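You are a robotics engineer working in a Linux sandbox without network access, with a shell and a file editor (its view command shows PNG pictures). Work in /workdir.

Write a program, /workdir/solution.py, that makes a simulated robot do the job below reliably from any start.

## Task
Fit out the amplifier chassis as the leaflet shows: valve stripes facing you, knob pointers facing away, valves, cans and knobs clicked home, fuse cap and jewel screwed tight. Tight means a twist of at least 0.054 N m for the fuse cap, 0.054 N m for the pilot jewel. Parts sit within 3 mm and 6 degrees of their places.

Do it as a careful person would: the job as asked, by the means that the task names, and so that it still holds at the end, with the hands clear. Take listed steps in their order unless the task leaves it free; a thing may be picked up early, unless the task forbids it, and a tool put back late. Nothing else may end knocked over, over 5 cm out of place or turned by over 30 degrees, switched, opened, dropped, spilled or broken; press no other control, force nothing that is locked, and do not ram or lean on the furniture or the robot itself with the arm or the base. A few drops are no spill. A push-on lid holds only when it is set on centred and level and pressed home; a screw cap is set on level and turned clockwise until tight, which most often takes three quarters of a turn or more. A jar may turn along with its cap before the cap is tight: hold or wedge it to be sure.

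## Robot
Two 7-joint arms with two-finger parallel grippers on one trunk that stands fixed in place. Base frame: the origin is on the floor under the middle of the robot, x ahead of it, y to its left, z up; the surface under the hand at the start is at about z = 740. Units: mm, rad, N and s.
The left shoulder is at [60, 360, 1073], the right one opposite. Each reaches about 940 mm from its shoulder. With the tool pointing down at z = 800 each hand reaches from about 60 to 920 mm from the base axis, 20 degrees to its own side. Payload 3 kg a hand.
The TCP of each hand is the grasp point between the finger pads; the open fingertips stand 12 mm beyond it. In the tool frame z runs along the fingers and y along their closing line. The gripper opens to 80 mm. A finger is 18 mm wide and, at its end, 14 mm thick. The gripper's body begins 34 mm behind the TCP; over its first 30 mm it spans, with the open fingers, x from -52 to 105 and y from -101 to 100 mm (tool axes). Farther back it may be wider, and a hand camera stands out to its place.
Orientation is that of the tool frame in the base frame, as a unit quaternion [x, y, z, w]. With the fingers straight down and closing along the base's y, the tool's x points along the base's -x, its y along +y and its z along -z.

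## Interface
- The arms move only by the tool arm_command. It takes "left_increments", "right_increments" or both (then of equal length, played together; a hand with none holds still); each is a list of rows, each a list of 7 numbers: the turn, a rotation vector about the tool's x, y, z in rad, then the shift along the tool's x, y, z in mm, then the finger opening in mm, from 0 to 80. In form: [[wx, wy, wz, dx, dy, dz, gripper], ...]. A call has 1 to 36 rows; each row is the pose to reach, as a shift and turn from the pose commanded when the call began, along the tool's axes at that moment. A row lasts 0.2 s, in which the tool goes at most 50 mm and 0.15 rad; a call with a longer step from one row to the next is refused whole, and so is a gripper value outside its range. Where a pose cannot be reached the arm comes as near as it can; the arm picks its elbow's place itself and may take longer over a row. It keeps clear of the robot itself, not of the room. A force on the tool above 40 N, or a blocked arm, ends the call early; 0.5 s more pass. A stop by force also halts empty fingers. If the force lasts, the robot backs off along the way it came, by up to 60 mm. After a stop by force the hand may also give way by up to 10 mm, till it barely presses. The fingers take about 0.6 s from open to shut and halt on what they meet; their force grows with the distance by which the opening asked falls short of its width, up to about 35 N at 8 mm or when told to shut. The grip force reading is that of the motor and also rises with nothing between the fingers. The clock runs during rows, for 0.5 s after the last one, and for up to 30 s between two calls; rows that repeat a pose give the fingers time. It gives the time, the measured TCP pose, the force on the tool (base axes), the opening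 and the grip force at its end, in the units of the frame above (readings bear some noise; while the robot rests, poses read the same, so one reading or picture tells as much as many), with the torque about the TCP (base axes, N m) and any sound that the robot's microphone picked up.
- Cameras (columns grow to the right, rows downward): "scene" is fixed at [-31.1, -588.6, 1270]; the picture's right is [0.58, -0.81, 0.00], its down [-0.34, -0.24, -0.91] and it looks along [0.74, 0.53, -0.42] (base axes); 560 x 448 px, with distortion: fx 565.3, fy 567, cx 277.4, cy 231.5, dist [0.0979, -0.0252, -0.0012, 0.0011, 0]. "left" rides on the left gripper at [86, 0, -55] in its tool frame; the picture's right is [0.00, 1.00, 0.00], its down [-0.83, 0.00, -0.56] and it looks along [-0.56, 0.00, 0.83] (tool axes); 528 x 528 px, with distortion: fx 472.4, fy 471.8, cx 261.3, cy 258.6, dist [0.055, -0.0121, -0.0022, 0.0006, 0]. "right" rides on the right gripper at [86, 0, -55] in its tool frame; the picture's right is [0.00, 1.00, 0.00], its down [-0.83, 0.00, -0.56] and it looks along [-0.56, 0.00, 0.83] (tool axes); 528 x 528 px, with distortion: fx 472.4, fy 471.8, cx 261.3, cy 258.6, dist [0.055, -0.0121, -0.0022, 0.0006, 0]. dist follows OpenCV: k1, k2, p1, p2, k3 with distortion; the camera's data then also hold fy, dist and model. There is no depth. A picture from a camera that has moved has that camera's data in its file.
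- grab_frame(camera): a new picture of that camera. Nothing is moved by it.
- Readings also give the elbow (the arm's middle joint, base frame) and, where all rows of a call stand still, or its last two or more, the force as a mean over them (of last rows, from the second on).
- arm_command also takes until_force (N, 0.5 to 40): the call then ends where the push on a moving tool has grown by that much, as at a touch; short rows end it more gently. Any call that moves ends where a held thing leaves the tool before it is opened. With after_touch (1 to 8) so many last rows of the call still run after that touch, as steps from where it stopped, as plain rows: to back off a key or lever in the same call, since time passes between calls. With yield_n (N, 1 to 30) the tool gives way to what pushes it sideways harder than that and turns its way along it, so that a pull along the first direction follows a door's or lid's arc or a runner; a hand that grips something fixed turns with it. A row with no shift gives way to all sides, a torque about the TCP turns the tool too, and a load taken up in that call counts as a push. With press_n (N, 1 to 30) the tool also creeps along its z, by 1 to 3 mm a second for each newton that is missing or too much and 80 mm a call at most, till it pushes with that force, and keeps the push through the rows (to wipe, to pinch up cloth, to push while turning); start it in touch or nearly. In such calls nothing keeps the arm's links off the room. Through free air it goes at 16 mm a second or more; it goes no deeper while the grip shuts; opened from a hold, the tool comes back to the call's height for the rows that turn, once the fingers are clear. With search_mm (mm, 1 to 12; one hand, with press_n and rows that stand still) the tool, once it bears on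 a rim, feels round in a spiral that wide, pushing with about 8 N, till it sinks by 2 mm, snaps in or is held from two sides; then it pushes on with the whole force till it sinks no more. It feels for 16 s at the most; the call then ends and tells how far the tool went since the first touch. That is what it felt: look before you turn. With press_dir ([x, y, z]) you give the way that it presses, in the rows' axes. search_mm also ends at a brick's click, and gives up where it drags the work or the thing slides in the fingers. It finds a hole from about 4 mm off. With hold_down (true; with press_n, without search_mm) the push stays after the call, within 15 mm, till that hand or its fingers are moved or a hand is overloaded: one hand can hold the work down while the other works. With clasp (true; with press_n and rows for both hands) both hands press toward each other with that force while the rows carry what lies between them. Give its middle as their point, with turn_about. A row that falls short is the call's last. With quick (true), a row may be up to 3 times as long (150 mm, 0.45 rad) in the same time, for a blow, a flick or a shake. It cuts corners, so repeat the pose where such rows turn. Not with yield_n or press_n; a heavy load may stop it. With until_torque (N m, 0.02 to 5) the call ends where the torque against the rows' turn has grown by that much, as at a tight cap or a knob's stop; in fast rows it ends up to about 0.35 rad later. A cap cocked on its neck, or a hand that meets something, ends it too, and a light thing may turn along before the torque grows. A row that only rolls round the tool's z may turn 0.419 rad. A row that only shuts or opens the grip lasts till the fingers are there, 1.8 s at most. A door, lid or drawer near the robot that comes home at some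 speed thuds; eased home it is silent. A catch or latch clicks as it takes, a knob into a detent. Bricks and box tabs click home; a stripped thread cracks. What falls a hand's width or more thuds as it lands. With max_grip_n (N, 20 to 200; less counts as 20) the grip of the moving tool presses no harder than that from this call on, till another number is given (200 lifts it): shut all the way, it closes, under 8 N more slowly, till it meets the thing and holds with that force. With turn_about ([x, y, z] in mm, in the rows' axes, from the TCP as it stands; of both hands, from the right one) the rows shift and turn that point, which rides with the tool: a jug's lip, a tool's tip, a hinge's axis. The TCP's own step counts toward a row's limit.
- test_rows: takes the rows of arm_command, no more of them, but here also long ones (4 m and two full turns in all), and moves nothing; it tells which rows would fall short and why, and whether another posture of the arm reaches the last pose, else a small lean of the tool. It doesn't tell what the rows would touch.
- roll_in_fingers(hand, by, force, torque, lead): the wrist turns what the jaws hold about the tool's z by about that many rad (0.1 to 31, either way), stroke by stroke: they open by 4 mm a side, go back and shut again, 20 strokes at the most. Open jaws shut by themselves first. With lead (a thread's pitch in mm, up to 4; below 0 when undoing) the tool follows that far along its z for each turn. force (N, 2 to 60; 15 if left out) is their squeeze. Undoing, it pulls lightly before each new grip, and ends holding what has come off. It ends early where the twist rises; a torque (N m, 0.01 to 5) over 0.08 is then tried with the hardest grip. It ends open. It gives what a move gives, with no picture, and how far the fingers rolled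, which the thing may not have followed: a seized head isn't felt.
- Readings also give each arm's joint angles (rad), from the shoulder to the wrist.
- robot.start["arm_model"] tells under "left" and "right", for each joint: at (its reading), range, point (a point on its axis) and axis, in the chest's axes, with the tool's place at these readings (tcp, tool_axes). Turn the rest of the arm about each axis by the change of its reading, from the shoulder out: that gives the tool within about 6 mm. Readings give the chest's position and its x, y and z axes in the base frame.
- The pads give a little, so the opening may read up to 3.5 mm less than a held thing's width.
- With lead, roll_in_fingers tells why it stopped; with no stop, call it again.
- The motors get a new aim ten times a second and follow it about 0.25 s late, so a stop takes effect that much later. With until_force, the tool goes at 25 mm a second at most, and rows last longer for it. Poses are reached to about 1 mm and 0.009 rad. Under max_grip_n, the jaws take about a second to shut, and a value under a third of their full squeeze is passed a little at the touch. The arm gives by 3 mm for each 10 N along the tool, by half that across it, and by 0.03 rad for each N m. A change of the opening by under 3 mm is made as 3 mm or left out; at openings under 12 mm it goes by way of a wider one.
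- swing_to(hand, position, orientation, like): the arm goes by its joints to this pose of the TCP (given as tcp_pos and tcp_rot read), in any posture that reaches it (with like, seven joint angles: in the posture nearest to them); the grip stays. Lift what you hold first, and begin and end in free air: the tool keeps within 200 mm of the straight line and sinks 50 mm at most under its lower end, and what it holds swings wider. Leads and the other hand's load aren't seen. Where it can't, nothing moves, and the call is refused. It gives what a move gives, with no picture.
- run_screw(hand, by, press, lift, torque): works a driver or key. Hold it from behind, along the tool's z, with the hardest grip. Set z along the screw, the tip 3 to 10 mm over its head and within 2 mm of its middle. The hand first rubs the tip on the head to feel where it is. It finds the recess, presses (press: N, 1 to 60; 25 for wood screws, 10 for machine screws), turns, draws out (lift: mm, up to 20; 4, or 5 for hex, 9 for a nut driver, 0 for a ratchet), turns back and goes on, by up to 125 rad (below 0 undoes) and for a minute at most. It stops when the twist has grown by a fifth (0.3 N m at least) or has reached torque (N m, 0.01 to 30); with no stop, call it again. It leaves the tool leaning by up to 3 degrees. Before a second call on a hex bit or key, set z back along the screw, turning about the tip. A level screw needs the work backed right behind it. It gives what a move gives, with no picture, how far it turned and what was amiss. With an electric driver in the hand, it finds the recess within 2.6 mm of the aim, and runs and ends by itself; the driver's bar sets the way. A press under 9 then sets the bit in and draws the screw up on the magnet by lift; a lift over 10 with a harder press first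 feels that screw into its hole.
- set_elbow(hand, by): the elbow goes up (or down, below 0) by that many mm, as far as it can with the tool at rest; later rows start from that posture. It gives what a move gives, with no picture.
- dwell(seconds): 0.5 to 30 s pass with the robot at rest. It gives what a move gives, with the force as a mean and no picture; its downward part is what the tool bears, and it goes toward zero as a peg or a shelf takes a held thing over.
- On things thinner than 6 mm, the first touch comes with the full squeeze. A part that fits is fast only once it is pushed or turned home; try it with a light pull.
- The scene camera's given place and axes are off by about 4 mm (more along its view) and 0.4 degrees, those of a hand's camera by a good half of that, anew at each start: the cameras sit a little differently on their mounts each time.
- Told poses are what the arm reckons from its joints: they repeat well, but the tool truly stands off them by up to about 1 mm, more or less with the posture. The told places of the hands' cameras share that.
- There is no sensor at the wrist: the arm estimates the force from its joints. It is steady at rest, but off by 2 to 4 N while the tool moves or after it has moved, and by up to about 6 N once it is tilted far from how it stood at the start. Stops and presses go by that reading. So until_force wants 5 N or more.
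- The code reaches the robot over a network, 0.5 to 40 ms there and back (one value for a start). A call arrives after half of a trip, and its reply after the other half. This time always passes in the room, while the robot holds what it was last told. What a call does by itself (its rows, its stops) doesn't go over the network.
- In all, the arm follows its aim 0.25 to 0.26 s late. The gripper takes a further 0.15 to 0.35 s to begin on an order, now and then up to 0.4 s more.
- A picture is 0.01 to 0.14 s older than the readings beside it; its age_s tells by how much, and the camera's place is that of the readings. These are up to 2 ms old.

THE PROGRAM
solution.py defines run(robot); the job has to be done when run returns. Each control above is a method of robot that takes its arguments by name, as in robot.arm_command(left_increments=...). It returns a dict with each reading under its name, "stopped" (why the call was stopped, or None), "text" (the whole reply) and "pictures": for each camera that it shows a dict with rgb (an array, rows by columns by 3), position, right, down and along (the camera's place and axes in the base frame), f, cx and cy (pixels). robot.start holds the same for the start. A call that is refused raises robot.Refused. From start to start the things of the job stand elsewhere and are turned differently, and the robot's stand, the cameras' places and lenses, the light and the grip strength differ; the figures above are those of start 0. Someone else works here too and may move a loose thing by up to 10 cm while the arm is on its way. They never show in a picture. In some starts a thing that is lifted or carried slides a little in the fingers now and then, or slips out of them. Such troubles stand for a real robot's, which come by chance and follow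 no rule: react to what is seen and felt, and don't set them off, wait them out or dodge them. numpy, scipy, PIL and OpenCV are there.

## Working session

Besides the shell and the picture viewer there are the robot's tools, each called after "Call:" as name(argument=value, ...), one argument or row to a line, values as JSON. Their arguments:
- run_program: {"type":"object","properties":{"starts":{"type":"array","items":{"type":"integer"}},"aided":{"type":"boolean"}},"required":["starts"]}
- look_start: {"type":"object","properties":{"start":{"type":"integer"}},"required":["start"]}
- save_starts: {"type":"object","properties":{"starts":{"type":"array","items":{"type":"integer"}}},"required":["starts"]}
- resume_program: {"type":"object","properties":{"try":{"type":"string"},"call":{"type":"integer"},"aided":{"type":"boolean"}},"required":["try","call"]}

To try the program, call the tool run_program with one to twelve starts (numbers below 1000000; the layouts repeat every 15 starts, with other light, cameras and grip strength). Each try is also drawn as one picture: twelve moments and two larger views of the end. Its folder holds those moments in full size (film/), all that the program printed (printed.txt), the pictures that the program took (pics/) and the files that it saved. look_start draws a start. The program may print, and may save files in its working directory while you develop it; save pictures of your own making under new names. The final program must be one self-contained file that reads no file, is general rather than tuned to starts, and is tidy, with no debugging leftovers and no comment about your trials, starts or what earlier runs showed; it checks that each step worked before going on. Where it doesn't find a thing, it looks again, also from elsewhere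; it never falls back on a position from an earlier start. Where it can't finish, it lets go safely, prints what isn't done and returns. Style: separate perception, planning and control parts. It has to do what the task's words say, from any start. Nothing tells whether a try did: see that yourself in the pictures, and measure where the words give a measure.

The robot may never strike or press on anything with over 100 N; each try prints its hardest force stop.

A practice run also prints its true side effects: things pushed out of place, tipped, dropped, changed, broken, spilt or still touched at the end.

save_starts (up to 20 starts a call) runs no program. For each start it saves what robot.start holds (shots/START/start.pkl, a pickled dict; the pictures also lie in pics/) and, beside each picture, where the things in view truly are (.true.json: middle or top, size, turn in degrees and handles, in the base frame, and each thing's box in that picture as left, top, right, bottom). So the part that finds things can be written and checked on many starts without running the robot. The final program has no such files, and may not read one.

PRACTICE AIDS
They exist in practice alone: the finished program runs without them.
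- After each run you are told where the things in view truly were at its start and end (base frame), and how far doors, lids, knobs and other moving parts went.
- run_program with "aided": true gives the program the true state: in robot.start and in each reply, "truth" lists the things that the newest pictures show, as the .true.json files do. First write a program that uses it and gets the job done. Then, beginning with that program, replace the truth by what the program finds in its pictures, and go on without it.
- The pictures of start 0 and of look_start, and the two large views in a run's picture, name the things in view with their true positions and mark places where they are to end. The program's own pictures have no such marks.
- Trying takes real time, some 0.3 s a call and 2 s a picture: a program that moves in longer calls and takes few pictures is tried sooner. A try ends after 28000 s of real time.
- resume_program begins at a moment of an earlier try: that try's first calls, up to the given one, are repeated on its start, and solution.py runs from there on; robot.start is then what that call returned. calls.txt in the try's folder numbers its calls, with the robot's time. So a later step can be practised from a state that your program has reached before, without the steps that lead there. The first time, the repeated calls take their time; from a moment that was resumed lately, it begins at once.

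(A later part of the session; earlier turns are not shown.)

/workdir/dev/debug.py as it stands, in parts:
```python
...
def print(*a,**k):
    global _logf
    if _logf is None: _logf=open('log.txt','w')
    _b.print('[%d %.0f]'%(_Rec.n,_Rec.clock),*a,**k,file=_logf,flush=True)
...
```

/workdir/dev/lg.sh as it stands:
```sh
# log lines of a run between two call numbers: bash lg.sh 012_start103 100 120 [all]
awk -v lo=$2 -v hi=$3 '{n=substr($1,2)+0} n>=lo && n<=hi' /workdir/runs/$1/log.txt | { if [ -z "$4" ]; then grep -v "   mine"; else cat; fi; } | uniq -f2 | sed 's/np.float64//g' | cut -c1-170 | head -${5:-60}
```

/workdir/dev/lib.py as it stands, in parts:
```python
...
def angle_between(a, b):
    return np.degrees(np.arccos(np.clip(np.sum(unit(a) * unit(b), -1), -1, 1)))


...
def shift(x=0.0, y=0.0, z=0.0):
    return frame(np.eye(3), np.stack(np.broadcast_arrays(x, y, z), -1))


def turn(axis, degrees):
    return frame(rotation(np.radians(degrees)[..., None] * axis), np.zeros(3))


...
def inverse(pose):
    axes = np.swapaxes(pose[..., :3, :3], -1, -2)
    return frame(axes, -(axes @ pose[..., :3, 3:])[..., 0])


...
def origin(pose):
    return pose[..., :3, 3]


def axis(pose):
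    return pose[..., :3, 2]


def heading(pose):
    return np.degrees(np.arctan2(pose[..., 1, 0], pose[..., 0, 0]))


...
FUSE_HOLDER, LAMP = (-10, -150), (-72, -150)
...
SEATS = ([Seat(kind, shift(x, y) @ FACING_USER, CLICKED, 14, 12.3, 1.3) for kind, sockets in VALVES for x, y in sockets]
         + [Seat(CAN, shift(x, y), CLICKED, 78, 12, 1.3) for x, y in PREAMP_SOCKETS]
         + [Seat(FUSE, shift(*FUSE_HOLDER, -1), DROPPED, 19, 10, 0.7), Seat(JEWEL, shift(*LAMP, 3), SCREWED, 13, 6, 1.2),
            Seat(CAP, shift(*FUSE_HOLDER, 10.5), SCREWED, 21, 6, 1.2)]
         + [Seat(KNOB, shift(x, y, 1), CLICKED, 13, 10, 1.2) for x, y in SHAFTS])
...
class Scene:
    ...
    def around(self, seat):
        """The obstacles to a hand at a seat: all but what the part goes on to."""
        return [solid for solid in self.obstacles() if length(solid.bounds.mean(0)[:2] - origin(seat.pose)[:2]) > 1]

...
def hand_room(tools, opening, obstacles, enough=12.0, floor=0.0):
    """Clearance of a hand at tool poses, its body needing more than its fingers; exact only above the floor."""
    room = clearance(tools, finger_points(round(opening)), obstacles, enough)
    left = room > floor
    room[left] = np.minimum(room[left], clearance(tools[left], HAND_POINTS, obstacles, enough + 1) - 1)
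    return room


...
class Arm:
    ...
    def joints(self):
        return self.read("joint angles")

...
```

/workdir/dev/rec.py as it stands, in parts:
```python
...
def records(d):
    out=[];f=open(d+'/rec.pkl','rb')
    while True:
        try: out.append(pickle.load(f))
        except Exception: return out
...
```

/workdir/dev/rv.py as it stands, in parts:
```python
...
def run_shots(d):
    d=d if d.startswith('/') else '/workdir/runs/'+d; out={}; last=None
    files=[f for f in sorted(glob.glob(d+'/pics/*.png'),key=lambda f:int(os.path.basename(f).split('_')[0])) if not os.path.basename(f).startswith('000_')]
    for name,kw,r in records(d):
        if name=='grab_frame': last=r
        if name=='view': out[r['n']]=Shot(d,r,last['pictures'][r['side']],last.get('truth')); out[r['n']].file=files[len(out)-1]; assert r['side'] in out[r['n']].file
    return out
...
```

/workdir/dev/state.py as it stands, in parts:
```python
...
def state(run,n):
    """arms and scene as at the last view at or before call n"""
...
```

```bash
cd /workdir/dev; cat calls.py | head -30; bash lg.sh 017_start130 680 694 all; python3 calls.py 017_start130 683-693; bash lg.sh 017_start122 762 776 all;  python3 calls.py 017_start122 763-775
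```

```text
from rec import *
import sys
from scipy.spatial.transform import Rotation
R=[r for r in records('/workdir/runs/'+sys.argv[1]) if 'refused' not in r[2]]
for a in sys.argv[2:]:
  lo,hi=map(int,a.split('-'))
  for n in range(lo,hi+1):
    name,kw,r=R[n]
    if name!='arm_command': print(n,name); continue
    side='left' if 'left_increments' in kw else 'right'; rows=kw[side+'_increments']
    print(n,'%.1f'%r['clock'],side[0],len(rows),np.round(rows[-1],2).tolist(),{k:v for k,v in kw.items() if 'incr' not in k and k!='press_dir'},'->',r[side+'_tcp_pos'],'F',r[side+'_force'],'T',r[side+'_wrist_torque'],'op',r[side+'_opening'],(r['stopped'] or '')[:25],[l for l in r['text'].split('\n') if l.startswith(('heard','the '))] or '')
  print()
[683 1382] stroke from 600 tight False [1.4 2.2 1.2] ['heard: snap']
[687 1389] stroke from 660 tight False [1.1 0.3 0.6] ['heard: snap']
[689 1419]    >> roll_in_fingers ['fingers rolled: 0.017', 'strokes: 2', 'stopped: the twist at the wrist rose to the torque asked for']
[690 1420]    >> arm_command ['stopped in row 5 (right hand): the force on the tool passed its limit at 47 N (the readings are from after the stop); the commanded pose is
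[692 1424] fuse cap at (-10, -150): the fuse cap left the right hand
683 1381.9 r 1 [0.0, 0.0, 0.0, 0.0, 0.0, 0.0, 28.3] {} -> [539.1, -12.6, 841.2] F [1.4, 2.2, 1.2] T [-0.38, 0.24, -0.17] op 28.3  
684 1384.2 r 9 [-0.05, -0.0, -1.05, -0.77, -0.46, 0.19, 28.3] {} -> [539.9, -12.5, 841.0] F [-1.7, 1.5, 4.4] T [-0.41, -0.15, -0.22] op 28.3  
685 1385.3 r 1 [0.0, 0.0, 0.0, 0.0, 0.0, 0.0, 0.0] {} -> [540.0, -12.5, 840.9] F [0.7, 2.4, 1.2] T [-0.44, -0.02, -0.31] op 19.8  
686 1387.5 r 8 [0.05, 0.01, 1.05, -0.18, 0.88, 0.1, 0.0] {'max_grip_n': 26} -> [539.3, -12.5, 840.5] F [0.3, -1.0, 0.5] T [-0.06, 0.09, 0.01] op 19.9  
687 1388.6 r 1 [0.0, 0.0, 0.0, 0.0, 0.0, 0.0, 28.3] {} -> [539.3, -12.5, 840.5] F [1.1, 0.3, 0.6] T [-0.13, 0.02, -0.2] op 27.9  
688 1390.8 r 8 [-0.04, -0.01, -0.94, -0.47, -0.43, -0.28, 28.3] {} -> [539.4, -12.1, 840.9] F [1.8, 3.0, 1.7] T [-0.54, 0.1, -0.23] op 27.9  
689 roll_in_fingers
690 1420.0 r 6 [-0.02, -0.01, -0.78, -4.21, -0.01, 6.57, 28.3] {} -> [538.3, -29.6, 846.0] F [-0.9, 1.0, 2.0] T [-0.4, 0.0, -0.16] op 42.2 stopped in row 5 (right h 
691 1421.7 r 1 [0.0, 0.0, 0.0, 0.0, 0.0, 0.0, 0.0] {} -> [531.2, -28.2, 845.2] F [-23.6, -5.8, 10.6] T [-0.14, 0.11, 0.11] op 9.7  
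692 1424.0 r 1 [0.0, 0.0, 0.0, 0.0, 0.0, 0.0, 32.3] {} -> [531.5, -29.9, 845.1] F [1.7, 0.7, 1.2] T [-0.21, 0.14, -0.19] op 31.9  
693 1427.3 r 13 [0.36, 0.55, -1.29, -21.04, 192.74, -184.01, 32.3] {} -> [381.1, 80.0, 1029.9] F [1.9, 0.7, 0.8] T [-0.27, 0.3, -0.36] op 31.9  

[763 1520] stroke from 600 tight False [-0.8  2.1  1.7] ['heard: snap']
[767 1528] stroke from 660 tight False [0.3 0.9 1.9] ['heard: snap']
[769 1551]    >> roll_in_fingers ['fingers rolled: 0.017', 'strokes: 2', 'stopped: the twist at the wrist rose to the torque asked for']
[770 1552]    >> arm_command ['stopped in row 4 (right hand): the force on the tool passed its limit at 40 N (the readings are from after the stop); the commanded pose is
[773 1557] stroke from 720 tight True [-1.   2.8  1.2] ['heard: snap']
[776 1560] SEATED fuse cap at (-10, -150) agree 0.34 off [-0.  -1.2 -1. ] tilt 0.1 yaw -0.0
[776 1560]    mine fuse [ -10.1 -151.2   22. ] ax [-0.0, -0.0, 1.0] mk ?-0 | err [-0.4 -1.4 -1.2] true yaw -158.0 tilt 0 my tilt 0
[776 1560] ===== pointer knob at (-72, 155)
763 1520.3 r 1 [0.0, 0.0, 0.0, 0.0, 0.0, 0.0, 28.3] {} -> [590.7, -75.0, 841.5] F [-0.8, 2.1, 1.7] T [-0.16, -0.09, -0.08] op 28.2  
764 1522.5 r 8 [-0.05, -0.0, -1.05, 0.32, 0.42, -0.17, 28.3] {} -> [590.0, -74.8, 841.5] F [-0.3, 1.6, 0.7] T [-0.22, 0.0, -0.05] op 28.2  
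765 1523.8 r 1 [0.0, 0.0, 0.0, 0.0, 0.0, 0.0, 0.0] {} -> [590.0, -74.6, 841.8] F [-1.4, 1.6, 2.3] T [-0.21, -0.22, -0.1] op 20.2  
766 1526.2 r 9 [0.05, 0.0, 1.05, 0.01, 0.03, 0.4, 0.0] {'max_grip_n': 26} -> [590.6, -74.9, 841.5] F [1.9, -0.3, 1.6] T [0.01, -0.05, 0.06] op 20.2  
767 1527.6 r 1 [0.0, 0.0, 0.0, 0.0, 0.0, 0.0, 28.3] {} -> [590.0, -74.1, 841.6] F [0.3, 0.9, 1.9] T [0.1, -0.03, 0.01] op 28.2  
768 1529.8 r 8 [-0.04, -0.0, -0.94, 0.21, -0.68, 0.19, 28.3] {} -> [590.0, -74.8, 841.5] F [-0.5, 0.3, 1.7] T [0.08, -0.03, 0.07] op 28.2  
769 roll_in_fingers
770 1552.0 r 6 [-0.02, -0.0, -0.73, -1.6, -3.18, 2.64, 28.3] {} -> [588.5, -76.9, 844.8] F [-4.0, 0.4, 1.7] T [-0.07, -0.17, -0.19] op 39.4 stopped in row 4 (right h 
771 1553.7 r 1 [0.0, 0.0, 0.0, 0.0, 0.0, 0.0, 0.0] {} -> [589.3, -76.6, 844.5] F [-0.6, 1.1, 1.0] T [-0.1, -0.13, 0.0] op 20.2  
772 1555.3 r 5 [-0.01, 0.0, -0.32, -1.84, 0.19, 3.19, 0.0] {'max_grip_n': 26} -> [590.0, -76.6, 844.4] F [-4.8, -1.3, 7.4] T [-0.11, -0.08, 0.04] op 19.8  
773 1557.1 r 1 [0.0, 0.0, 0.0, 0.0, 0.0, 0.0, 28.3] {} -> [590.0, -76.7, 844.5] F [-1.0, 2.8, 1.2] T [-0.09, -0.09, 0.02] op 28.2  
774 1557.9 r 1 [0.0, 0.0, 0.0, 0.0, 0.0, 0.0, 28.3] {} -> [590.0, -76.6, 844.5] F [-1.1, 2.8, 1.0] T [-0.09, -0.12, 0.02] op 28.2  
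775 1559.6 r 6 [0.0, 0.0, 0.0, -2.17, -0.35, -49.95, 28.3] {} -> [590.4, -75.5, 891.4] F [-0.4, 1.9, 0.7] T [-0.1, 0.04, -0.2] op 28.2  
```

```bash
cd /workdir/dev; cat > t_roll.py <<'E'
from rec import *
import sys,glob,os
from scipy.spatial.transform import Rotation as Ro
for d in sorted(sum([glob.glob('/workdir/runs/'+a+'*') for a in sys.argv[1:]],[])):
    R=[r for r in records(d) if 'refused' not in r[2]]
    for n,(name,kw,r) in enumerate(R):
        if name=='roll_in_fingers':
            s=kw['hand']; p=R[n-1][2]; rv=(Ro.from_quat(p[s+'_tcp_rot']).inv()*Ro.from_quat(r[s+'_tcp_rot'])).as_rotvec()
            print(d[-6:],n,s[0],'dt %.0f'%(r['clock']-p['clock']),'op',p[s+'_opening'],'->',r[s+'_opening'],'move',np.round(np.array(r[s+'_tcp_pos'])-p[s+'_tcp_pos'],1),'turn',np.round(np.degrees(rv)),'F',r[s+'_force'],[l[:34] for l in r['text'].split('\n') if l.startswith(('fingers rolled','strokes','stopped','heard'))], 'NEXT',(R[n+1][2]['stopped'] or '')[:16])
E
python3 t_roll.py 017 016 | cut -c1-230; python3 t_roll.py 014_start11[2-7] | cut -c1-230
```

```text
tart10 374 l dt 12 op 28.7 -> 32.1 move [-1.2  0.8 -0.3] turn [-0. -0.  3.] F [-0.9, 0.7, -0.8] ['fingers rolled: 0.035', 'strokes: 2', 'stopped: the twist at the wrist ro'] NEXT 
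start2 429 l dt 12 op 28.7 -> 32.2 move [ 0.1  0.4 -0.4] turn [0. 0. 1.] F [1.1, -0.3, 1.8] ['fingers rolled: 0.017', 'strokes: 2', 'stopped: the twist at the wrist ro'] NEXT 
art122 687 r dt 6 op 28.2 -> 31.0 move [-2.8  2.  -0.1] turn [ 0. -0. 12.] F [-0.5, 1.7, 1.9] ['fingers rolled: 0.209', 'strokes: 1'] NEXT 
art122 693 r dt 12 op 27.2 -> 32.0 move [ 0.4 -0.5  0. ] turn [ 0. -0. -0.] F [-0.6, 0.8, 1.4] ['fingers rolled: 0.0', 'strokes: 2', 'stopped: the twist at the wrist ro'] NEXT 
art122 769 r dt 21 op 28.2 -> 51.2 move [-3.3  0.8  2.5] turn [ 1.  0. 36.] F [-8.0, 3.5, 4.6] ['fingers rolled: 0.017', 'strokes: 2', 'stopped: the twist at the wrist ro'] NEXT stopped in row 4
art123 656 l dt 12 op 28.2 -> 31.5 move [-0.1 -0.2  0. ] turn [-0. -0.  1.] F [0.9, 1.6, -1.5] ['fingers rolled: 0.017', 'strokes: 2', 'stopped: the twist at the wrist ro'] NEXT 
art123 760 r dt 12 op 27.9 -> 31.5 move [ 0.3 -1.1  2.3] turn [ 0. -0.  1.] F [-4.4, -1.1, 1.9] ['fingers rolled: 0.017', 'strokes: 2', 'stopped: the twist at the wrist ro'] NEXT 
art124 580 r dt 12 op 27.9 -> 31.5 move [ 0.1 -0.2  0.3] turn [0. 0. 2.] F [1.0, -0.3, 0.1] ['fingers rolled: 0.017', 'strokes: 2', 'stopped: the twist at the wrist ro'] NEXT 
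art124 656 r dt 19 op 28.7 -> 49.1 move [-6.3  1.8  1.8] turn [ 1.  1. 32.] F [-16.0, 0.2, 4.1] ['fingers rolled: 0.0', 'strokes: 2', 'stopped: the twist at the wrist ro'] NEXT stopped in row 4
art125 765 r dt 12 op 28.0 -> 31.1 move [-2.5  2.1 -0.4] turn [-0.  0.  1.] F [0.2, -0.1, -1.0] ['fingers rolled: 0.017', 'strokes: 2', 'stopped: the twist at the wrist ro'] NEXT 
art125 880 r dt 21 op 28.3 -> 50.1 move [-4.8  1.4  0.4] turn [ 1.  1. 33.] F [-13.2, 4.0, 0.3] ['fingers rolled: 0.017', 'strokes: 2', 'stopped: the twist at the wrist ro'] NEXT stopped in row 3
art126 679 r dt 12 op 28.1 -> 31.6 move [-0.3  0.  -0.1] turn [-0.  0.  2.] F [-0.3, -0.9, -1.6] ['fingers rolled: 0.017', 'strokes: 2', 'stopped: the twist at the wrist ro'] NEXT 
art126 755 r dt 20 op 28.1 -> 51.1 move [-6.3 -0.8  2.6] turn [ 2.  0. 26.] F [-14.8, 2.8, 2.2] ['fingers rolled: 0.017', 'strokes: 2', 'stopped: the twist at the wrist ro'] NEXT stopped in row 4
art127 812 r dt 12 op 28.1 -> 31.6 move [ 0.5 -0.1  0.1] turn [-0. -0. -1.] F [0.0, -2.5, 1.2] ['fingers rolled: 0.0', 'strokes: 2', 'stopped: the twist at the wrist ro'] NEXT 
art127 888 r dt 12 op 27.3 -> 31.9 move [-0.1  0.5  4.2] turn [-0. -0. -0.] F [-2.9, -4.2, 2.1] ['fingers rolled: 0.017', 'strokes: 2', 'stopped: the twist at the wrist ro'] NEXT 
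art128 825 l dt 12 op 27.9 -> 31.1 move [-1.1  0.8  0. ] turn [0. 0. 7.] F [0.5, -0.2, 0.0] ['fingers rolled: 0.017', 'strokes: 2', 'stopped: the twist at the wrist ro'] NEXT 
art128 951 l dt 12 op 28.8 -> 32.3 move [ 0.1  0.8 -0.7] turn [-0. -0.  3.] F [0.2, -1.2, -1.4] ['fingers rolled: 0.017', 'strokes: 2', 'stopped: the twist at the wrist ro'] NEXT 
art129 704 r dt 12 op 27.7 -> 31.7 move [-0.1 -0.2  0. ] turn [ 0. -0.  3.] F [0.6, 0.3, 0.1] ['fingers rolled: 0.0', 'strokes: 2', 'stopped: the twist at the wrist ro'] NEXT 
art129 780 r dt 20 op 28.1 -> 50.2 move [-8.2 -0.7  0.9] turn [ 1.  0. 30.] F [-15.3, 1.5, 2.0] ['fingers rolled: 0.017', 'strokes: 2', 'stopped: the twist at the wrist ro'] NEXT 
art130 613 r dt 12 op 27.6 -> 31.2 move [ 0.1  0.3 -0.2] turn [-0.  0. -0.] F [1.0, 2.0, 1.1] ['fingers rolled: 0.0', 'strokes: 2', 'stopped: the twist at the wrist ro'] NEXT 
art130 689 r dt 28 op 27.9 -> 77.7 move [-2.8 -3.5  6.3] turn [ 0.  0. 38.] F [0.5, 1.3, 0.9] ['fingers rolled: 0.017', 'strokes: 2', 'stopped: the twist at the wrist ro'] NEXT stopped in row 5
art112 666 l dt 12 op 28.0 -> 32.2 move [-0.1  0.1  0. ] turn [ 0. -0.  6.] F [1.8, 1.5, -1.8] ['fingers rolled: 0.035', 'strokes: 2', 'stopped: the twist at the wrist ro'] NEXT 
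art112 791 r dt 12 op 28.7 -> 31.8 move [ 0.1 -0.1  0.1] turn [-0.  0.  0.] F [-0.3, -1.3, 3.2] ['fingers rolled: 0.017', 'strokes: 2', 'stopped: the twist at the wrist ro'] NEXT 
art113 617 l dt 12 op 28.1 -> 31.1 move [ 0.1 -0.1  0. ] turn [ 0. -0.  0.] F [-1.4, -2.4, -0.6] ['fingers rolled: 0.017', 'strokes: 2', 'stopped: the twist at the wrist ro'] NEXT 
art113 899 l dt 12 op 27.7 -> 31.9 move [0.2 0.  0. ] turn [ 0. -0.  1.] F [0.0, -3.5, -0.8] ['fingers rolled: 0.017', 'strokes: 2', 'stopped: the twist at the wrist ro'] NEXT 
art114 776 l dt 13 op 28.1 -> 31.0 move [ 0.3 -0.1  0.1] turn [-0. -0. 13.] F [0.4, 0.4, -1.0] ['fingers rolled: 0.14', 'strokes: 2', 'stopped: the twist at the wrist ro'] NEXT 
art114 946 l dt 12 op 28.1 -> 32.0 move [-0.3 -0.2  0.2] turn [-0. -0.  0.] F [1.1, -0.9, -1.9] ['fingers rolled: 0.017', 'strokes: 2', 'stopped: the twist at the wrist ro'] NEXT 
art116 647 r dt 12 op 28.1 -> 31.0 move [0.  0.1 0.2] turn [-0. -0.  0.] F [2.0, 0.6, -2.2] ['fingers rolled: 0.0', 'strokes: 2', 'stopped: the twist at the wrist ro'] NEXT 
art116 815 r dt 12 op 28.6 -> 31.8 move [ 0.1  0.  -0.1] turn [-0.  0.  1.] F [1.1, -1.3, -1.8] ['fingers rolled: 0.017', 'strokes: 2', 'stopped: the twist at the wrist ro'] NEXT 
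art117 682 r dt 11 op 28.1 -> 32.4 move [-0.1  0.   0.1] turn [0. 0. 3.] F [-0.1, -1.2, 0.8] ['fingers rolled: 0.017', 'strokes: 2', 'stopped: the twist at the wrist ro'] NEXT 
art117 829 r dt 12 op 28.5 -> 32.4 move [-0.5 -0.2  0. ] turn [0. 0. 2.] F [-1.2, 1.2, 0.0] ['fingers rolled: 0.017', 'strokes: 2', 'stopped: the twist at the wrist ro'] NEXT 
```

```bash
cd /workdir/dev; cat > t_roll2.py <<'E'
from state import *
import sys
for run,n in [('017_start122',769),('017_start124',656),('017_start125',880),('017_start126',755),('017_start129',780),('017_start130',689),('017_start123',760),('017_start127',888),('017_start128',951),('014_start112',791),('014_start116',815),('014_start117',829)]:
    b=state(run,n-1); arm=[a for a in b.arms if a.part][0]; seat=SEATS[11]; obs=b.scene.around(seat)
    about=shift(*FUSE_HOLDER); yaws=np.array([40,30,20,10,0,-10,-20,-30,-40,-50,-60]); T=about@turn(Z,yaws)@inverse(about)@arm.pose
    print(run[-3:],arm.side[0],'yaw %.0f'%heading(arm.pose),'lean %.0f'%angle_between(axis(arm.pose),-Z),'z %.0f'%origin(arm.pose)[2],'j7 %.2f'%arm.joints[6],'room',hand_room(T,32,obs,9,-20).round().astype(int).tolist())
    run_shots.cache_clear()
E
OMP_NUM_THREADS=1 python3 t_roll2.py; python3 - <<'E'
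import sys; sys.path.insert(0,'/workdir/dev')
from rec import *
R=[r for r in records('/workdir/runs/017_start130') if 'refused' not in r[2]]
print(R[689][2]['text'][:1500]); print(R[688][2]['right_joint angles'])
E
```

```text
122 r yaw -95 lean 3 z 37 j7 -0.92 room [-10, -6, 2, 3, 3, 3, 3, 5, 6, 9, 3]
124 r yaw -80 lean 4 z 37 j7 -1.01 room [-11, -12, -12, -3, 3, 3, 3, 3, 3, 3, 3]
125 r yaw -91 lean 5 z 37 j7 -0.68 room [-15, -12, -5, 3, 2, 2, 2, 2, 2, 2, 3]
126 r yaw -96 lean 0 z 35 j7 -0.89 room [-10, -6, 2, 2, 3, 2, 3, 3, 3, 7, 3]
129 r yaw -86 lean 5 z 36 j7 -0.80 room [-12, -12, -12, 3, 2, 2, 1, 1, 2, 2, 5]
130 r yaw -101 lean 3 z 36 j7 -0.69 room [-10, 3, 3, 3, 3, 4, 4, 5, 6, 9, -5]
123 r yaw -96 lean 3 z 36 j7 -0.66 room [-12, -3, 2, 3, 3, 3, 4, 4, 4, 9, 3]
127 r yaw -97 lean 5 z 36 j7 -0.76 room [-12, -9, 3, 2, 2, 2, 2, 2, 2, 5, -3]
128 l yaw -126 lean 0 z 40 j7 1.53 room [3, 3, 3, 3, 5, 7, 9, 0, -11, -11, -11]
112 r yaw -155 lean 0 z 36 j7 0.13 room [3, 4, 4, 6, 3, -13, -13, -13, -13, 0, -12]
116 r yaw -155 lean 0 z 32 j7 0.08 room [0, 0, 0, 6, 3, -12, -13, -13, -13, 0, -11]
117 r yaw -155 lean 0 z 31 j7 -0.10 room [-1, -1, -1, 4, 3, -13, -13, -13, -13, 0, -12]
clock: 1418.6
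left_tcp_pos: [380.8, 558.9, 1168.8]
left_tcp_rot: [-0.003, 1.0, 0.0, 0.001]
left_force: [1.0, 0.9, 0.8]
left_mean force: [0.96, 0.81, 0.79]
left_wrist_torque: [-0.26, 0.17, -0.05]
left_opening: 14.4
left_finger_force: 0.1
left_joint angles: [-0.536, -0.578, -0.016, 2.379, -0.009, 1.339, -0.541]
left_elbow: [-30.1, 308.1, 1383.1]
right_tcp_pos: [536.6, -15.6, 847.2]
right_tcp_rot: [-0.341, 0.94, 0.011, 0.017]
right_force: [0.5, 1.3, 0.9]
right_mean force: [0.55, 1.34, 0.89]
right_wrist_torque: [-0.45, -0.02, -0.18]
right_opening: 77.7
right_finger_force: 0.1
right_joint angles: [0.585, 0.442, 0.038, 2.108, -0.009, 0.553, -0.07]
right_elbow: [233.0, -242.1, 1324.1]
chest position: [0.0, 0.0, 1073.0]
chest axes: [[1.0, 0.0, 0.0], [0.0, 1.0, 0.0], [0.0, 0.0, 1.0]]
stops so far: 1, the hardest at 40 N
fingers rolled: 0.017
strokes: 2
stopped: the twist at the wrist rose to the torque asked for
[0.471, 0.469, 0.152, 2.093, -0.089, 0.546, -0.686]
```

```bash
cd /workdir/dev; bash lg.sh 017_start131 488 504 all | cut -c1-250; python3 - <<'E'
import sys; sys.path.insert(0,'/workdir/dev')
from rec import *
R=[r for r in records('/workdir/runs/017_start131') if 'refused' not in r[2]]
for n in range(490,505):
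    name,kw,r=R[n]; print(n,name,[k for k in kw][:1],len(list(kw.values())[0]) if name=='arm_command' else '', 'R',r['right_tcp_pos'],r['right_joint angles'],r['right_elbow'],'L',r['left_tcp_pos'],r['left_elbow'])
E
```

```text
[488 892]    >> arm_command ['heard: snap']
[488 892]    pressing [-6.4  2.5 25.8] [0.41, 0.16, 0.12]
[489 894] pressed 0 to 1.0 ['heard: snap'] [-0.   1.1  6.3]
[492 897] SEATED screening can at (-10, 140) agree 0.54 off [ 0.6 -0.1 -0.5] tilt 0.3 yaw 0.0
[492 897]    mine screening [ -9.6 140.   41.8] ax [-0.0, 0.0, 1.0] mk ?0 | err [0.2 0.3 0.7] true yaw -160.0 tilt 0 my tilt 0
[492 897] ===== screening can at (-10, 60)
[494 906] elbow left rise 15 off [0.12, -0.0, -0.1, -0.0, -0.06, 0.0, 0.05] moved [0.57, 0.16]
[496 912] elbow right rise 20 off [-0.08, 0.0, 0.09, 0.0, -0.07, -0.01, 0.04] moved [0.51, 0.23]
[500 921]    >> arm_command ['right hand out of reach, approached as far as the arm can: row 3 (row 3: the arm would meet the other arm; short by 11.0 mm and 0.0 rad)']
[500 921] travel short right [66. 24.] [2.09, 1.53, -1.48, 1.38, 0.62, 1.34, -2.48]
[500 921] detour right
[501 922]    >> set_elbow ['right hand out of reach, approached as far as the arm can: row 1']
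[501 922] elbow right rise 160 off [0.81, 0.75, -1.48, 0.02, 1.46, -0.1, -0.72] moved [0.28, 0.11]
[502 925]    >> set_elbow ['right hand out of reach, approached as far as the arm can: row 1']
[502 925] elbow right rise 159 off [0.81, 0.74, -1.48, 0.02, 1.46, -0.1, -0.72] moved [0.0, 0.0]
[503 929]    >> arm_command ['right hand out of reach, approached as far as the arm can: row 1 (row 1: the arm would meet the other arm; short by 37.0 mm and 0.0 rad)']
[503 929] travel short right [121. 176.] [2.09, 1.53, -1.48, 1.37, 0.62, 1.34, -2.48]
[503 929] detour right
[504 929]    >> set_elbow ['right hand out of reach, approached as far as the arm can: row 1']
[504 929] elbow right rise 159 off [0.81, 0.74, -1.48, 0.02, 1.46, -0.1, -0.72] moved [0.0, 0.0]
[504 929] Traceback (most recent call last):
[504 929] real 2270 cpu 231 peak MB 340
490 arm_command ['left_increments'] 1 R [380.9, -500.7, 1170.0] [-0.545, -0.67, 0.099, 2.436, 0.066, 1.374, -0.482] [-49.1, -285.1, 1372.0] L [641.1, 215.7, 876.0] [241.0, 243.7, 1318.8]
491 arm_command ['left_increments'] 6 R [381.0, -500.7, 1170.0] [-0.545, -0.67, 0.099, 2.436, 0.066, 1.374, -0.482] [-48.0, -285.0, 1372.0] L [639.8, 215.2, 923.3] [222.9, 260.0, 1338.0]Traceback (most recent call last):
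  File "<stdin>", line 5, in <module>
KeyError: 'right_tcp_pos'
```

```bash
cd /workdir/dev; cat src/40_planning.py
```

```text
# =============================================================================
# Planning: the arms
# =============================================================================

class Chain:
    """Kinematics of one arm.  Poses are planned for the posture in which the elbow is highest."""

    MARGIN = np.array([0.15, 0.10, 0.15, 0.05, 0.15, 0.15, 0.10])
    STRAIGHT_ELBOW = 0.7
    SWIVEL = 2          # the joint that is at zero when the elbow is highest

    def __init__(self, model, chest):
        self.home, self.range = np.array(model["at"], float), np.array(model["range"], float).T
        self.low, self.high = self.range + [self.MARGIN, -self.MARGIN]
        self.low[3] = self.STRAIGHT_ELBOW
        self.points = apply(chest, np.array(model["point"], float))
        self.axes = unit(np.array(model["axis"], float) @ chest[:3, :3].T)
        self.twists = np.zeros((7, 4, 4))
        self.twists[:, :3, :3], self.twists[:, :3, 3] = np.cross(np.eye(3), self.axes[:, None]), np.cross(self.points, self.axes)
        self.tool = chest @ frame(rotation(rotation_vector(np.array(model["tool_axes"], float).T)), model["tcp"])

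    def forward(self, joints):
        """Tool poses, and a point on and the direction of each joint axis, for rows of joint angles."""
        angles = (joints - self.home)[..., None, None]
        carried = np.eye(4) + np.sin(angles) * self.twists + (1 - np.cos(angles)) * (self.twists @ self.twists)
        for i in range(1, 7):
            carried[:, i] = carried[:, i - 1] @ carried[:, i]
        points, axes = (np.einsum("njik,jk->nji", carried[..., :3, :3], vectors) for vectors in (self.points, self.axes))
        return carried[:, 6] @ self.tool, points + origin(carried), axes

    def step(self, joints, goals, free):
        """The least move of the free joints towards tool poses, and how far off those are (rad, or 300 mm)."""
        tools, points, axes = self.forward(joints)
        error = np.c_[(origin(goals) - origin(tools)) / 300, rotation_vector(goals @ inverse(tools))]
        jacobian = np.concatenate([np.cross(axes, origin(tools)[:, None] - points) / 300, axes], 2) * free[..., None]
        normal = np.einsum("nji,njk->nik", jacobian, jacobian) + 1e-3 * np.eye(6)
        move = (jacobian @ np.linalg.solve(normal, error[..., None]))[..., 0]
        return move / np.maximum(abs(move).max(1, keepdims=True) / 0.5, 1), length(error)

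    def solve(self, goals, seed, steps=18, rewind=True):
        """Joint angles for tool poses, and which of them are in reach.

        With rewind the wrist may be unwound by a whole turn to stay in its range."""
        free = np.arange(7) != self.SWIVEL
        joints = np.broadcast_to(seed * free, (len(goals), 7)).copy()
        for _ in range(steps):
            move, error = self.step(joints, goals, free)
            joints += move
            joints[:, :6] = np.clip(joints[:, :6], self.low[:6], self.high[:6])
        if rewind:
            middle = (self.low[6] + self.high[6]) / 2
            joints[:, 6] = middle + np.radians(wrap(np.degrees(joints[:, 6] - middle)))
        return joints, (error < 0.003) & (joints[:, 6] > self.low[6]) & (joints[:, 6] < self.high[6])

    def follow(self, path, joints):
        """The joint angles along a path as the arm takes them, moving no more than it must; None if it cannot."""
        along, (low, high) = [joints[None]], self.range + [[0.03], [-0.03]]
        for pose in path[1:, None]:
            joints = along[-1]
            for _ in range(3):
                move, error = self.step(joints, pose, np.ones(7))
                free = (joints + move > low) & (joints + move < high)
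                joints = np.clip(joints + (move if free.all() else self.step(joints, pose, free)[0]), low, high)
            if error > 0.03:
                return None
            along.append(joints)
        return np.concatenate(along)

    def strain(self, joints):
        """A cost that grows as joints come near their limits."""
        return np.sum(((2 * joints - self.low - self.high) / (self.high - self.low)) ** 8, -1)

    def links(self, joints):
        """Centres of spheres of LINK_RADIUS that cover the arm from the wrist to the elbow."""
        points = self.forward(joints)[1]
        fractions = np.linspace(0, 1, 6)[:, None]
        return points[:, None, 5] + fractions * (points[:, None, 3] - points[:, None, 5])


LINK_RADIUS, UPPER_ARM_RADIUS = 68.0, 105.0


@cache
def finger_points(opening):
    return bunched(np.concatenate([solid.surface(5 if solid.half[0] < 9.5 else 9) for solid in fingers(opening)]))


def hand_points(opening):
    return np.r_[HAND_POINTS, finger_points(round(opening))]


def travel_paths(chain, start, joints, goal, goal_joints):
    """Ways from start to goal, the shortest first, each as closely spaced poses."""
    direct = max(abs(goal_joints - joints).max() / 0.08, gap(start, goal)[0] / 15, 1)
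    fractions = np.linspace(0, 1, int(np.ceil(direct)) + 1)
    swung = chain.forward(joints + fractions[:, None] * (goal_joints - joints))[0]
    swung = swung @ blend(inverse(swung[0]) @ start, inverse(swung[-1]) @ goal, fractions)
    straight = frame(swung[:, :3, :3], origin(blend(start, goal, fractions)))
    yield from (straight, swung)
    top = max(origin(start)[2], origin(goal)[2])
    for rise, back in ((0, 0), (40, 0), (90, 0), (40, 70), (150, 0), (100, 120), (40, -80), (220, 60), (120, -100)):
        for middle in (straight, swung):
            raised = shift(-back, 0, np.maximum(top + rise - origin(middle)[:, 2], 0)) @ middle
            up = blend(start, raised[0], np.linspace(0, 1, int(gap(start, raised[0])[0] / 15) + 2)[:-1])
            down = blend(raised[-1], goal, np.linspace(0, 1, int(gap(goal, raised[-1])[0] / 15) + 2)[1:])
            yield np.r_[up, raised, down]


def paced(path, speed, turn_speed):
    """The poses of a path after its first, respaced to one for each row of a command (speeds are per row)."""
    distances, angles = gap(path[:-1], path[1:])
    clock = np.r_[0, np.cumsum(np.maximum(np.maximum(distances / speed, angles / turn_speed), 1e-6))]
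    ticks = np.linspace(0, clock[-1], int(np.ceil(clock[-1])) + 1)[1:]
    index = np.clip(np.searchsorted(clock, ticks) - 1, 0, len(path) - 2)
    return blend(path[index], path[index + 1], (ticks - clock[index]) / np.diff(clock)[index])


def plan_looks(arm, target, distance, tilt, azimuth, roll, obstacles):
    """Tool poses whose camera looks at a target, about as wished, and what each falls short of the wish.

    The camera leans from the vertical towards the azimuth; its roll is free if None."""
    farther, steeper, aside, rolled = grid((1, 1.25, 1.6), (0, -12, -25, 10), (0, -25, 25, -55, 55), np.arange(-180, 180, 45))
    lean = turn(Z, azimuth + aside) @ turn(Y, tilt + steeper) @ turn(Z, (roll or 0) + rolled - azimuth - aside)
    cameras = shift(*target) @ lean @ shift(z=distance * farther) @ frame_along(-Z, Y, np.zeros(3))
    cost = 4 * (farther - 1) + abs(steeper) / 12 + abs(aside) / 25 + (roll is not None) * abs(rolled) / 30
    screens = [solid for solid in obstacles if isinstance(solid, Solid) and solid.distance(np.array([target]))[0] > 0]
    for point in target + circle(10, np.array([0, 120, 240])):
        cost += 2 * np.any([solid.blocks(point, origin(cameras)) for solid in screens], 0)
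    tools = cameras @ inverse(arm.mount)
    clear = clearance(tools, moving_points(arm), obstacles, 25) > 20
    return tools[clear], cost[clear]


def grasp_poses(stations, pitches, rolls):
    """Tool poses in a part's frame, the pads closing across its axis at the given heights.

    At pitch 0 the fingers come from the top, at 90 from the side with the camera towards the
    bottom.  At roll 0 the camera (or the whole hand, when pitched) is on the side of the mark."""
    return shift(z=stations) @ turn(Z, rolls) @ turn(Y, pitches) @ FLIP @ shift(z=-PAD_MIDDLE)


def hand_solids(tool, opening):
    return [solid.at(tool) for solid in HAND_BODY + fingers(opening)]


def link_solids(chain, joints):
    """The forearm and the upper arm."""
    shoulder, elbow, wrist = chain.forward(joints[None])[1][0, [1, 3, 5]]
    return [Solid(frame_along(elbow - end, X, (end + elbow) / 2), (radius, radius, length(elbow - end) / 2 + 55), True)
            for end, radius in ((wrist, LINK_RADIUS), (shoulder, UPPER_ARM_RADIUS))]


def arm_solids(arm):
    """What an arm takes up as it stands, with the part that it holds."""
    load = arm.part.solids(arm.pose @ arm.part.grip) if arm.part else []
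    return hand_solids(arm.pose, arm.opening) + link_solids(arm.chain, arm.joints) + load


def moving_points(arm):
    """Points of a hand and of the part that it holds, in the tool frame."""
    if arm.part is None:
        return hand_points(arm.jaws)
    return np.r_[hand_points(arm.part.kind.width), apply(arm.part.grip, arm.part.kind.points)]


def postures(arm, goals, obstacles, *onward):
    """Joint angles for tool poses, and their cost, which is higher near poses that have failed before.

    It is infinite if a link would touch, or if the goal or the onward poses that go with it are out of reach."""
    joints, reached = arm.chain.solve(goals, arm.joints)
    if not reached.all():
        second, found = arm.chain.solve(goals[~reached], arm.chain.home)
        joints[~reached], reached[~reached] = second, found
    for poses in onward:
        reached &= arm.chain.solve(poses, joints, 6, rewind=False)[1]
    reached &= cloud_clearance(arm.chain.links(joints), obstacles, LINK_RADIUS + 20) > LINK_RADIUS + 5
    cost = arm.chain.strain(joints) + 0.25 * abs(joints - arm.joints).max(1)
    for failed in arm.failed:
        distances, angles = gap(failed, goals)
        cost += 4 * np.exp(-(distances / 70) ** 2 - (angles / 20) ** 2)
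    return joints, np.where(reached, cost, np.inf)


def plan_travel(arm, goal, goal_joints, obstacles):
    """A path to the goal that keeps clear of the obstacles, and the room along it; or None.

    If possible it keeps well clear, and keeps a load over the table."""
    points, narrow = moving_points(arm), None
    ends = clearance(np.array([arm.pose, goal]), points, obstacles)[:, None] - 1.5
    for path in travel_paths(arm.chain, arm.pose, arm.joints, goal, goal_joints) if ends[1] > -2.5 else ():
        room, from_ends = clearance(path, points, obstacles), np.array([gap(end, path)[0] for end in (arm.pose, goal)])
        wide, passable = (np.all(room > np.minimum(most, (ends + slope * from_ends).min(0))) for most, slope in ((12, 0.15), (5, 0.02)))
        if arm.part:
            inwards = apply(path @ arm.part.grip, arm.part.kind.middle)[:, 0]
            wide &= inwards.min() > min(inwards[0], inwards[-1], TABLE_EDGE + 80) - 15
        if not (wide or passable and not narrow):
            continue
        joints = arm.chain.follow(path, arm.joints)
        if joints is None or abs(joints[-1] - goal_joints)[4:].max() > 1.7 or abs(joints[-1, Chain.SWIVEL]) > max(1.3, abs(joints[0, Chain.SWIVEL])):
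            continue
        links = cloud_clearance(arm.chain.links(joints), obstacles, LINK_RADIUS + 1)
        if links.min() > min(LINK_RADIUS - 5, links[0] - 3):
            if wide:
                return path, room
            narrow = path, room
    return narrow


def meeting_poses(holder, guest, visit):
    """Poses for a part at which its holder and the visiting hand both point inwards and down."""
    ways = {holder.side: axis(inverse(holder.part.grip)), guest.side: axis(visit)}
    across = unit(ways["right"] - ways["left"])
    opposed = angle_between(ways["right"], ways["left"]) > 150
    upright = frame_along(across, X if opposed else ways["right"] + ways["left"], np.zeros(3))
    level = frame_along(Y, -Z, np.zeros(3)) @ inverse(upright)
    pitches = np.arange(0, 360, 60) if opposed else (0, 30, 60)
    x, y, z, yaw, lean, pitch = grid([-110], [-40], (110, 160, 230), (-25, 0, 25), (-25, 0, 25), pitches)
    y = y + 0.5 * origin(holder.base)[1] + 40
    middle = (origin(visit) * Z + origin(inverse(holder.part.grip)) * Z) / 2
    poses = shift(x, y, z) @ turn(Z, yaw) @ turn(X, lean) @ turn(Y, -pitch) @ level @ shift(*-middle)
    return poses, z / 100 + (abs(yaw) + abs(lean)) / 100


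def plan_meetings(holder, guest, visit, standoff, opening, obstacles):
    """Tool poses for both hands, the best pair first, from which the guest can visit the held part."""
    poses, cost = meeting_poses(holder, guest, visit)
    poses = np.r_[poses, [holder.pose @ holder.part.grip]]
    cost = np.r_[cost, origin(poses[-1])[2] / 100 - 1.5]
    holds, visits = poses @ inverse(holder.part.grip), poses @ visit
    hold_joints, hold_cost = postures(holder, holds, obstacles, holds @ shift(z=-standoff))
    visit_joints, visit_cost = postures(guest, visits, obstacles, visits @ shift(z=-standoff))
    cost = cost + hold_cost + 1.2 * visit_cost
    for i in np.argsort(cost)[:np.isfinite(cost).sum()]:
        links = guest.chain.links(visit_joints[i:i + 1])
        if (clearance(holds[i] @ shift(z=[0, -standoff]), moving_points(holder), obstacles).min() > 15
                and clearance(visits[i] @ shift(z=[0, -standoff]), hand_points(opening), obstacles).min() > 15
                and cloud_clearance(links, link_solids(holder.chain, hold_joints[i]), 200)[0] > LINK_RADIUS + 15):
            yield holds[i], visits[i] @ shift(z=-standoff)
```

```bash
cd /workdir/dev; python3 - <<'E'
import sys; sys.path.insert(0,'/workdir/dev')
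from rec import *
R=[r for r in records('/workdir/runs/017_start131') if 'refused' not in r[2]]
for n in range(493,504):
    name,kw,r=R[n]
    if 'right_tcp_pos' in r: print(n,name[:5],[k[0] for k in kw][:1],len(list(kw.values())[0]) if name=='arm_command' else '', 'R',r['right_tcp_pos'],r['right_tcp_rot'],r['right_joint angles'],r['right_elbow'],'L',r['left_tcp_pos'],r['left_elbow'])
print(R[0][2]['arm_model']['right']['range'])
E
grep -h "would meet\|out of reach" ../runs/01[3467]_*/log.txt | sed 's/.*(row [0-9]*: //' | sed 's/short by.*//' | sort | uniq -c | sort -rn | head; grep -h "travel short" ../runs/01[347]_*/log.txt | cut -c1-120
```

```text
493 arm_c ['l'] 23 R [381.1, -500.6, 1169.9] [-0.002, 1.0, 0.002, 0.001] [-0.543, -0.67, 0.099, 2.436, 0.066, 1.374, -0.482] [-49.2, -284.8, 1371.8] L [380.8, 561.2, 1169.9] [-73.8, 404.1, 1368.0]
494 set_e ['h']  R [381.0, -500.8, 1170.0] [-0.002, 1.0, 0.002, 0.001] [-0.543, -0.67, 0.099, 2.436, 0.066, 1.374, -0.482] [-49.2, -284.8, 1371.8] L [381.0, 560.7, 1169.7] [-38.1, 324.0, 1381.9]
495 arm_c ['r'] 19 R [450.6, 190.7, 864.6] [0.718, -0.695, -0.035, 0.031] [0.426, 0.77, 0.614, 1.635, -0.421, 0.941, -0.428] [285.0, -206.2, 1253.0] L [381.0, 560.5, 1170.2] [-38.1, 324.0, 1381.9]
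496 set_e ['h']  R [450.7, 190.7, 864.1] [0.717, -0.696, -0.036, 0.03] [0.857, 0.658, 0.094, 1.655, 0.028, 0.88, -0.686] [223.1, -159.8, 1272.9] L [381.0, 560.9, 1169.8] [-38.1, 324.0, 1381.9]
498 arm_c ['r'] 16 R [397.7, 243.6, 840.4] [0.897, 0.089, 0.325, 0.286] [1.272, 0.939, -0.01, 1.316, -0.852, 1.36, -1.677] [150.0, -70.0, 1192.8] L [380.9, 560.9, 1169.9] [-38.1, 324.0, 1381.9]
500 arm_c ['r'] 8 R [397.5, 243.5, 929.3] [0.897, 0.09, 0.325, 0.285] [2.086, 1.531, -1.482, 1.375, 0.621, 1.337, -2.478] [-23.9, -43.8, 1079.1] L [381.0, 560.8, 1169.9] [-38.1, 324.0, 1381.9]
501 set_e ['h']  R [397.7, 243.5, 929.1] [0.897, 0.09, 0.325, 0.286] [2.086, 1.531, -1.482, 1.374, 0.62, 1.339, -2.478] [-24.1, -43.9, 1078.0] L [381.1, 560.8, 1169.9] [-38.1, 324.0, 1381.9]
502 set_e ['h']  R [397.7, 243.5, 929.1] [0.897, 0.09, 0.325, 0.286] [2.086, 1.531, -1.482, 1.374, 0.62, 1.339, -2.478] [-24.1, -43.9, 1078.0] L [381.1, 560.8, 1169.9] [-38.1, 324.0, 1381.9]
503 arm_c ['r'] 34 R [397.7, 243.5, 929.1] [0.897, 0.09, 0.325, 0.286] [2.086, 1.531, -1.482, 1.374, 0.62, 1.339, -2.478] [-24.1, -43.9, 1078.0] L [381.1, 560.8, 1169.9] [-38.1, 324.0, 1381.9]
[[-2.86234, 2.86234], [-1.72788, 1.72788], [-2.86234, 2.86234], [0.10472, 3.03687], [-2.86234, 2.86234], [-0.57596, 3.12414], [-3.64774, 2.07694]]
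     19 the arm would meet the other arm; 
      3 the arm is stretched; 
      1 [504 929]    >> set_elbow ['right hand out of reach, approached as far as the arm can: row 1']
      1 [502 925]    >> set_elbow ['right hand out of reach, approached as far as the arm can: row 1']
      1 [501 922]    >> set_elbow ['right hand out of reach, approached as far as the arm can: row 1']
      1 [123 247]    >> set_elbow ['left hand out of reach, approached as far as the arm can: row 1']
      1 [115 252]    >> set_elbow ['right hand out of reach, approached as far as the arm can: row 1']
      1 [112 241]    >> set_elbow ['right hand out of reach, approached as far as the arm can: row 1']
      1 [110 238]    >> set_elbow ['right hand out of reach, approached as far as the arm can: row 1']
      1 [103 228]    >> set_elbow ['right hand out of reach, approached as far as the arm can: row 1']
[162 326] travel short right [40. 45.] [1.0, 0.71, 0.26, 1.66, -1.05, 0.99, -1.42]
[203 439] travel short right [19. 14.] [1.35, 0.86, 0.02, 1.48, -1.0, 1.29, -1.18]
[440 825] travel short left [10.  9.] [1.59, 0.82, -0.27, 1.66, -0.74, 1.37, -0.5]
[452 869] travel short left [10.  8.] [1.26, 0.8, 0.13, 1.64, -0.99, 1.51, -0.37]
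[111 240] travel short right [346.  61.] [1.06, 1.16, -0.08, 0.49, 0.08, 1.49, -1.24]
[1063 2202] travel short left [25. 25.] [1.33, 1.01, 0.03, 1.31, -0.91, 1.3, -1.08]
[1066 2215] travel short left [104.  22.] [0.81, 0.93, 0.71, 1.73, -1.49, 1.72, -0.63]
[1071 2229] travel short left [107.  21.] [0.95, 0.84, 0.53, 1.76, -1.41, 1.62, -0.61]
[906 1698] travel short right [12. 17.] [1.8, 1.09, -0.67, 1.51, -0.69, 0.62, -1.06]
[449 782] travel short right [345. 146.] [0.57, 0.05, 0.34, 2.34, -0.78, 1.6, -1.69]
[451 793] travel short right [345. 146.] [0.55, 0.05, 0.35, 2.34, -0.77, 1.59, -1.7]
[453 804] travel short right [345. 146.] [0.53, 0.05, 0.38, 2.34, -0.77, 1.6, -1.7]
[157 325] travel short right [31. 37.] [1.49, 0.74, -0.3, 1.69, -0.77, 0.82, -1.61]
[158 325] travel short right [818. 164.] [1.49, 0.74, -0.3, 1.69, -0.76, 0.82, -1.61]
[159 326] travel short right [818. 164.] [1.49, 0.74, -0.3, 1.69, -0.76, 0.82, -1.61]
[160 327] travel short right [818. 164.] [1.49, 0.74, -0.3, 1.69, -0.76, 0.82, -1.61]
[719 1478] travel short right [24.  7.] [0.85, 0.31, 0.49, 2.06, -0.72, 1.46, -0.69]
[1185 2328] travel short left [18. 16.] [1.28, 1.03, 0.14, 1.3, -0.8, 1.67, -0.48]
[500 921] travel short right [66. 24.] [2.09, 1.53, -1.48, 1.38, 0.62, 1.34, -2.48]
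[503 929] travel short right [121. 176.] [2.09, 1.53, -1.48, 1.37, 0.62, 1.34, -2.48]
```

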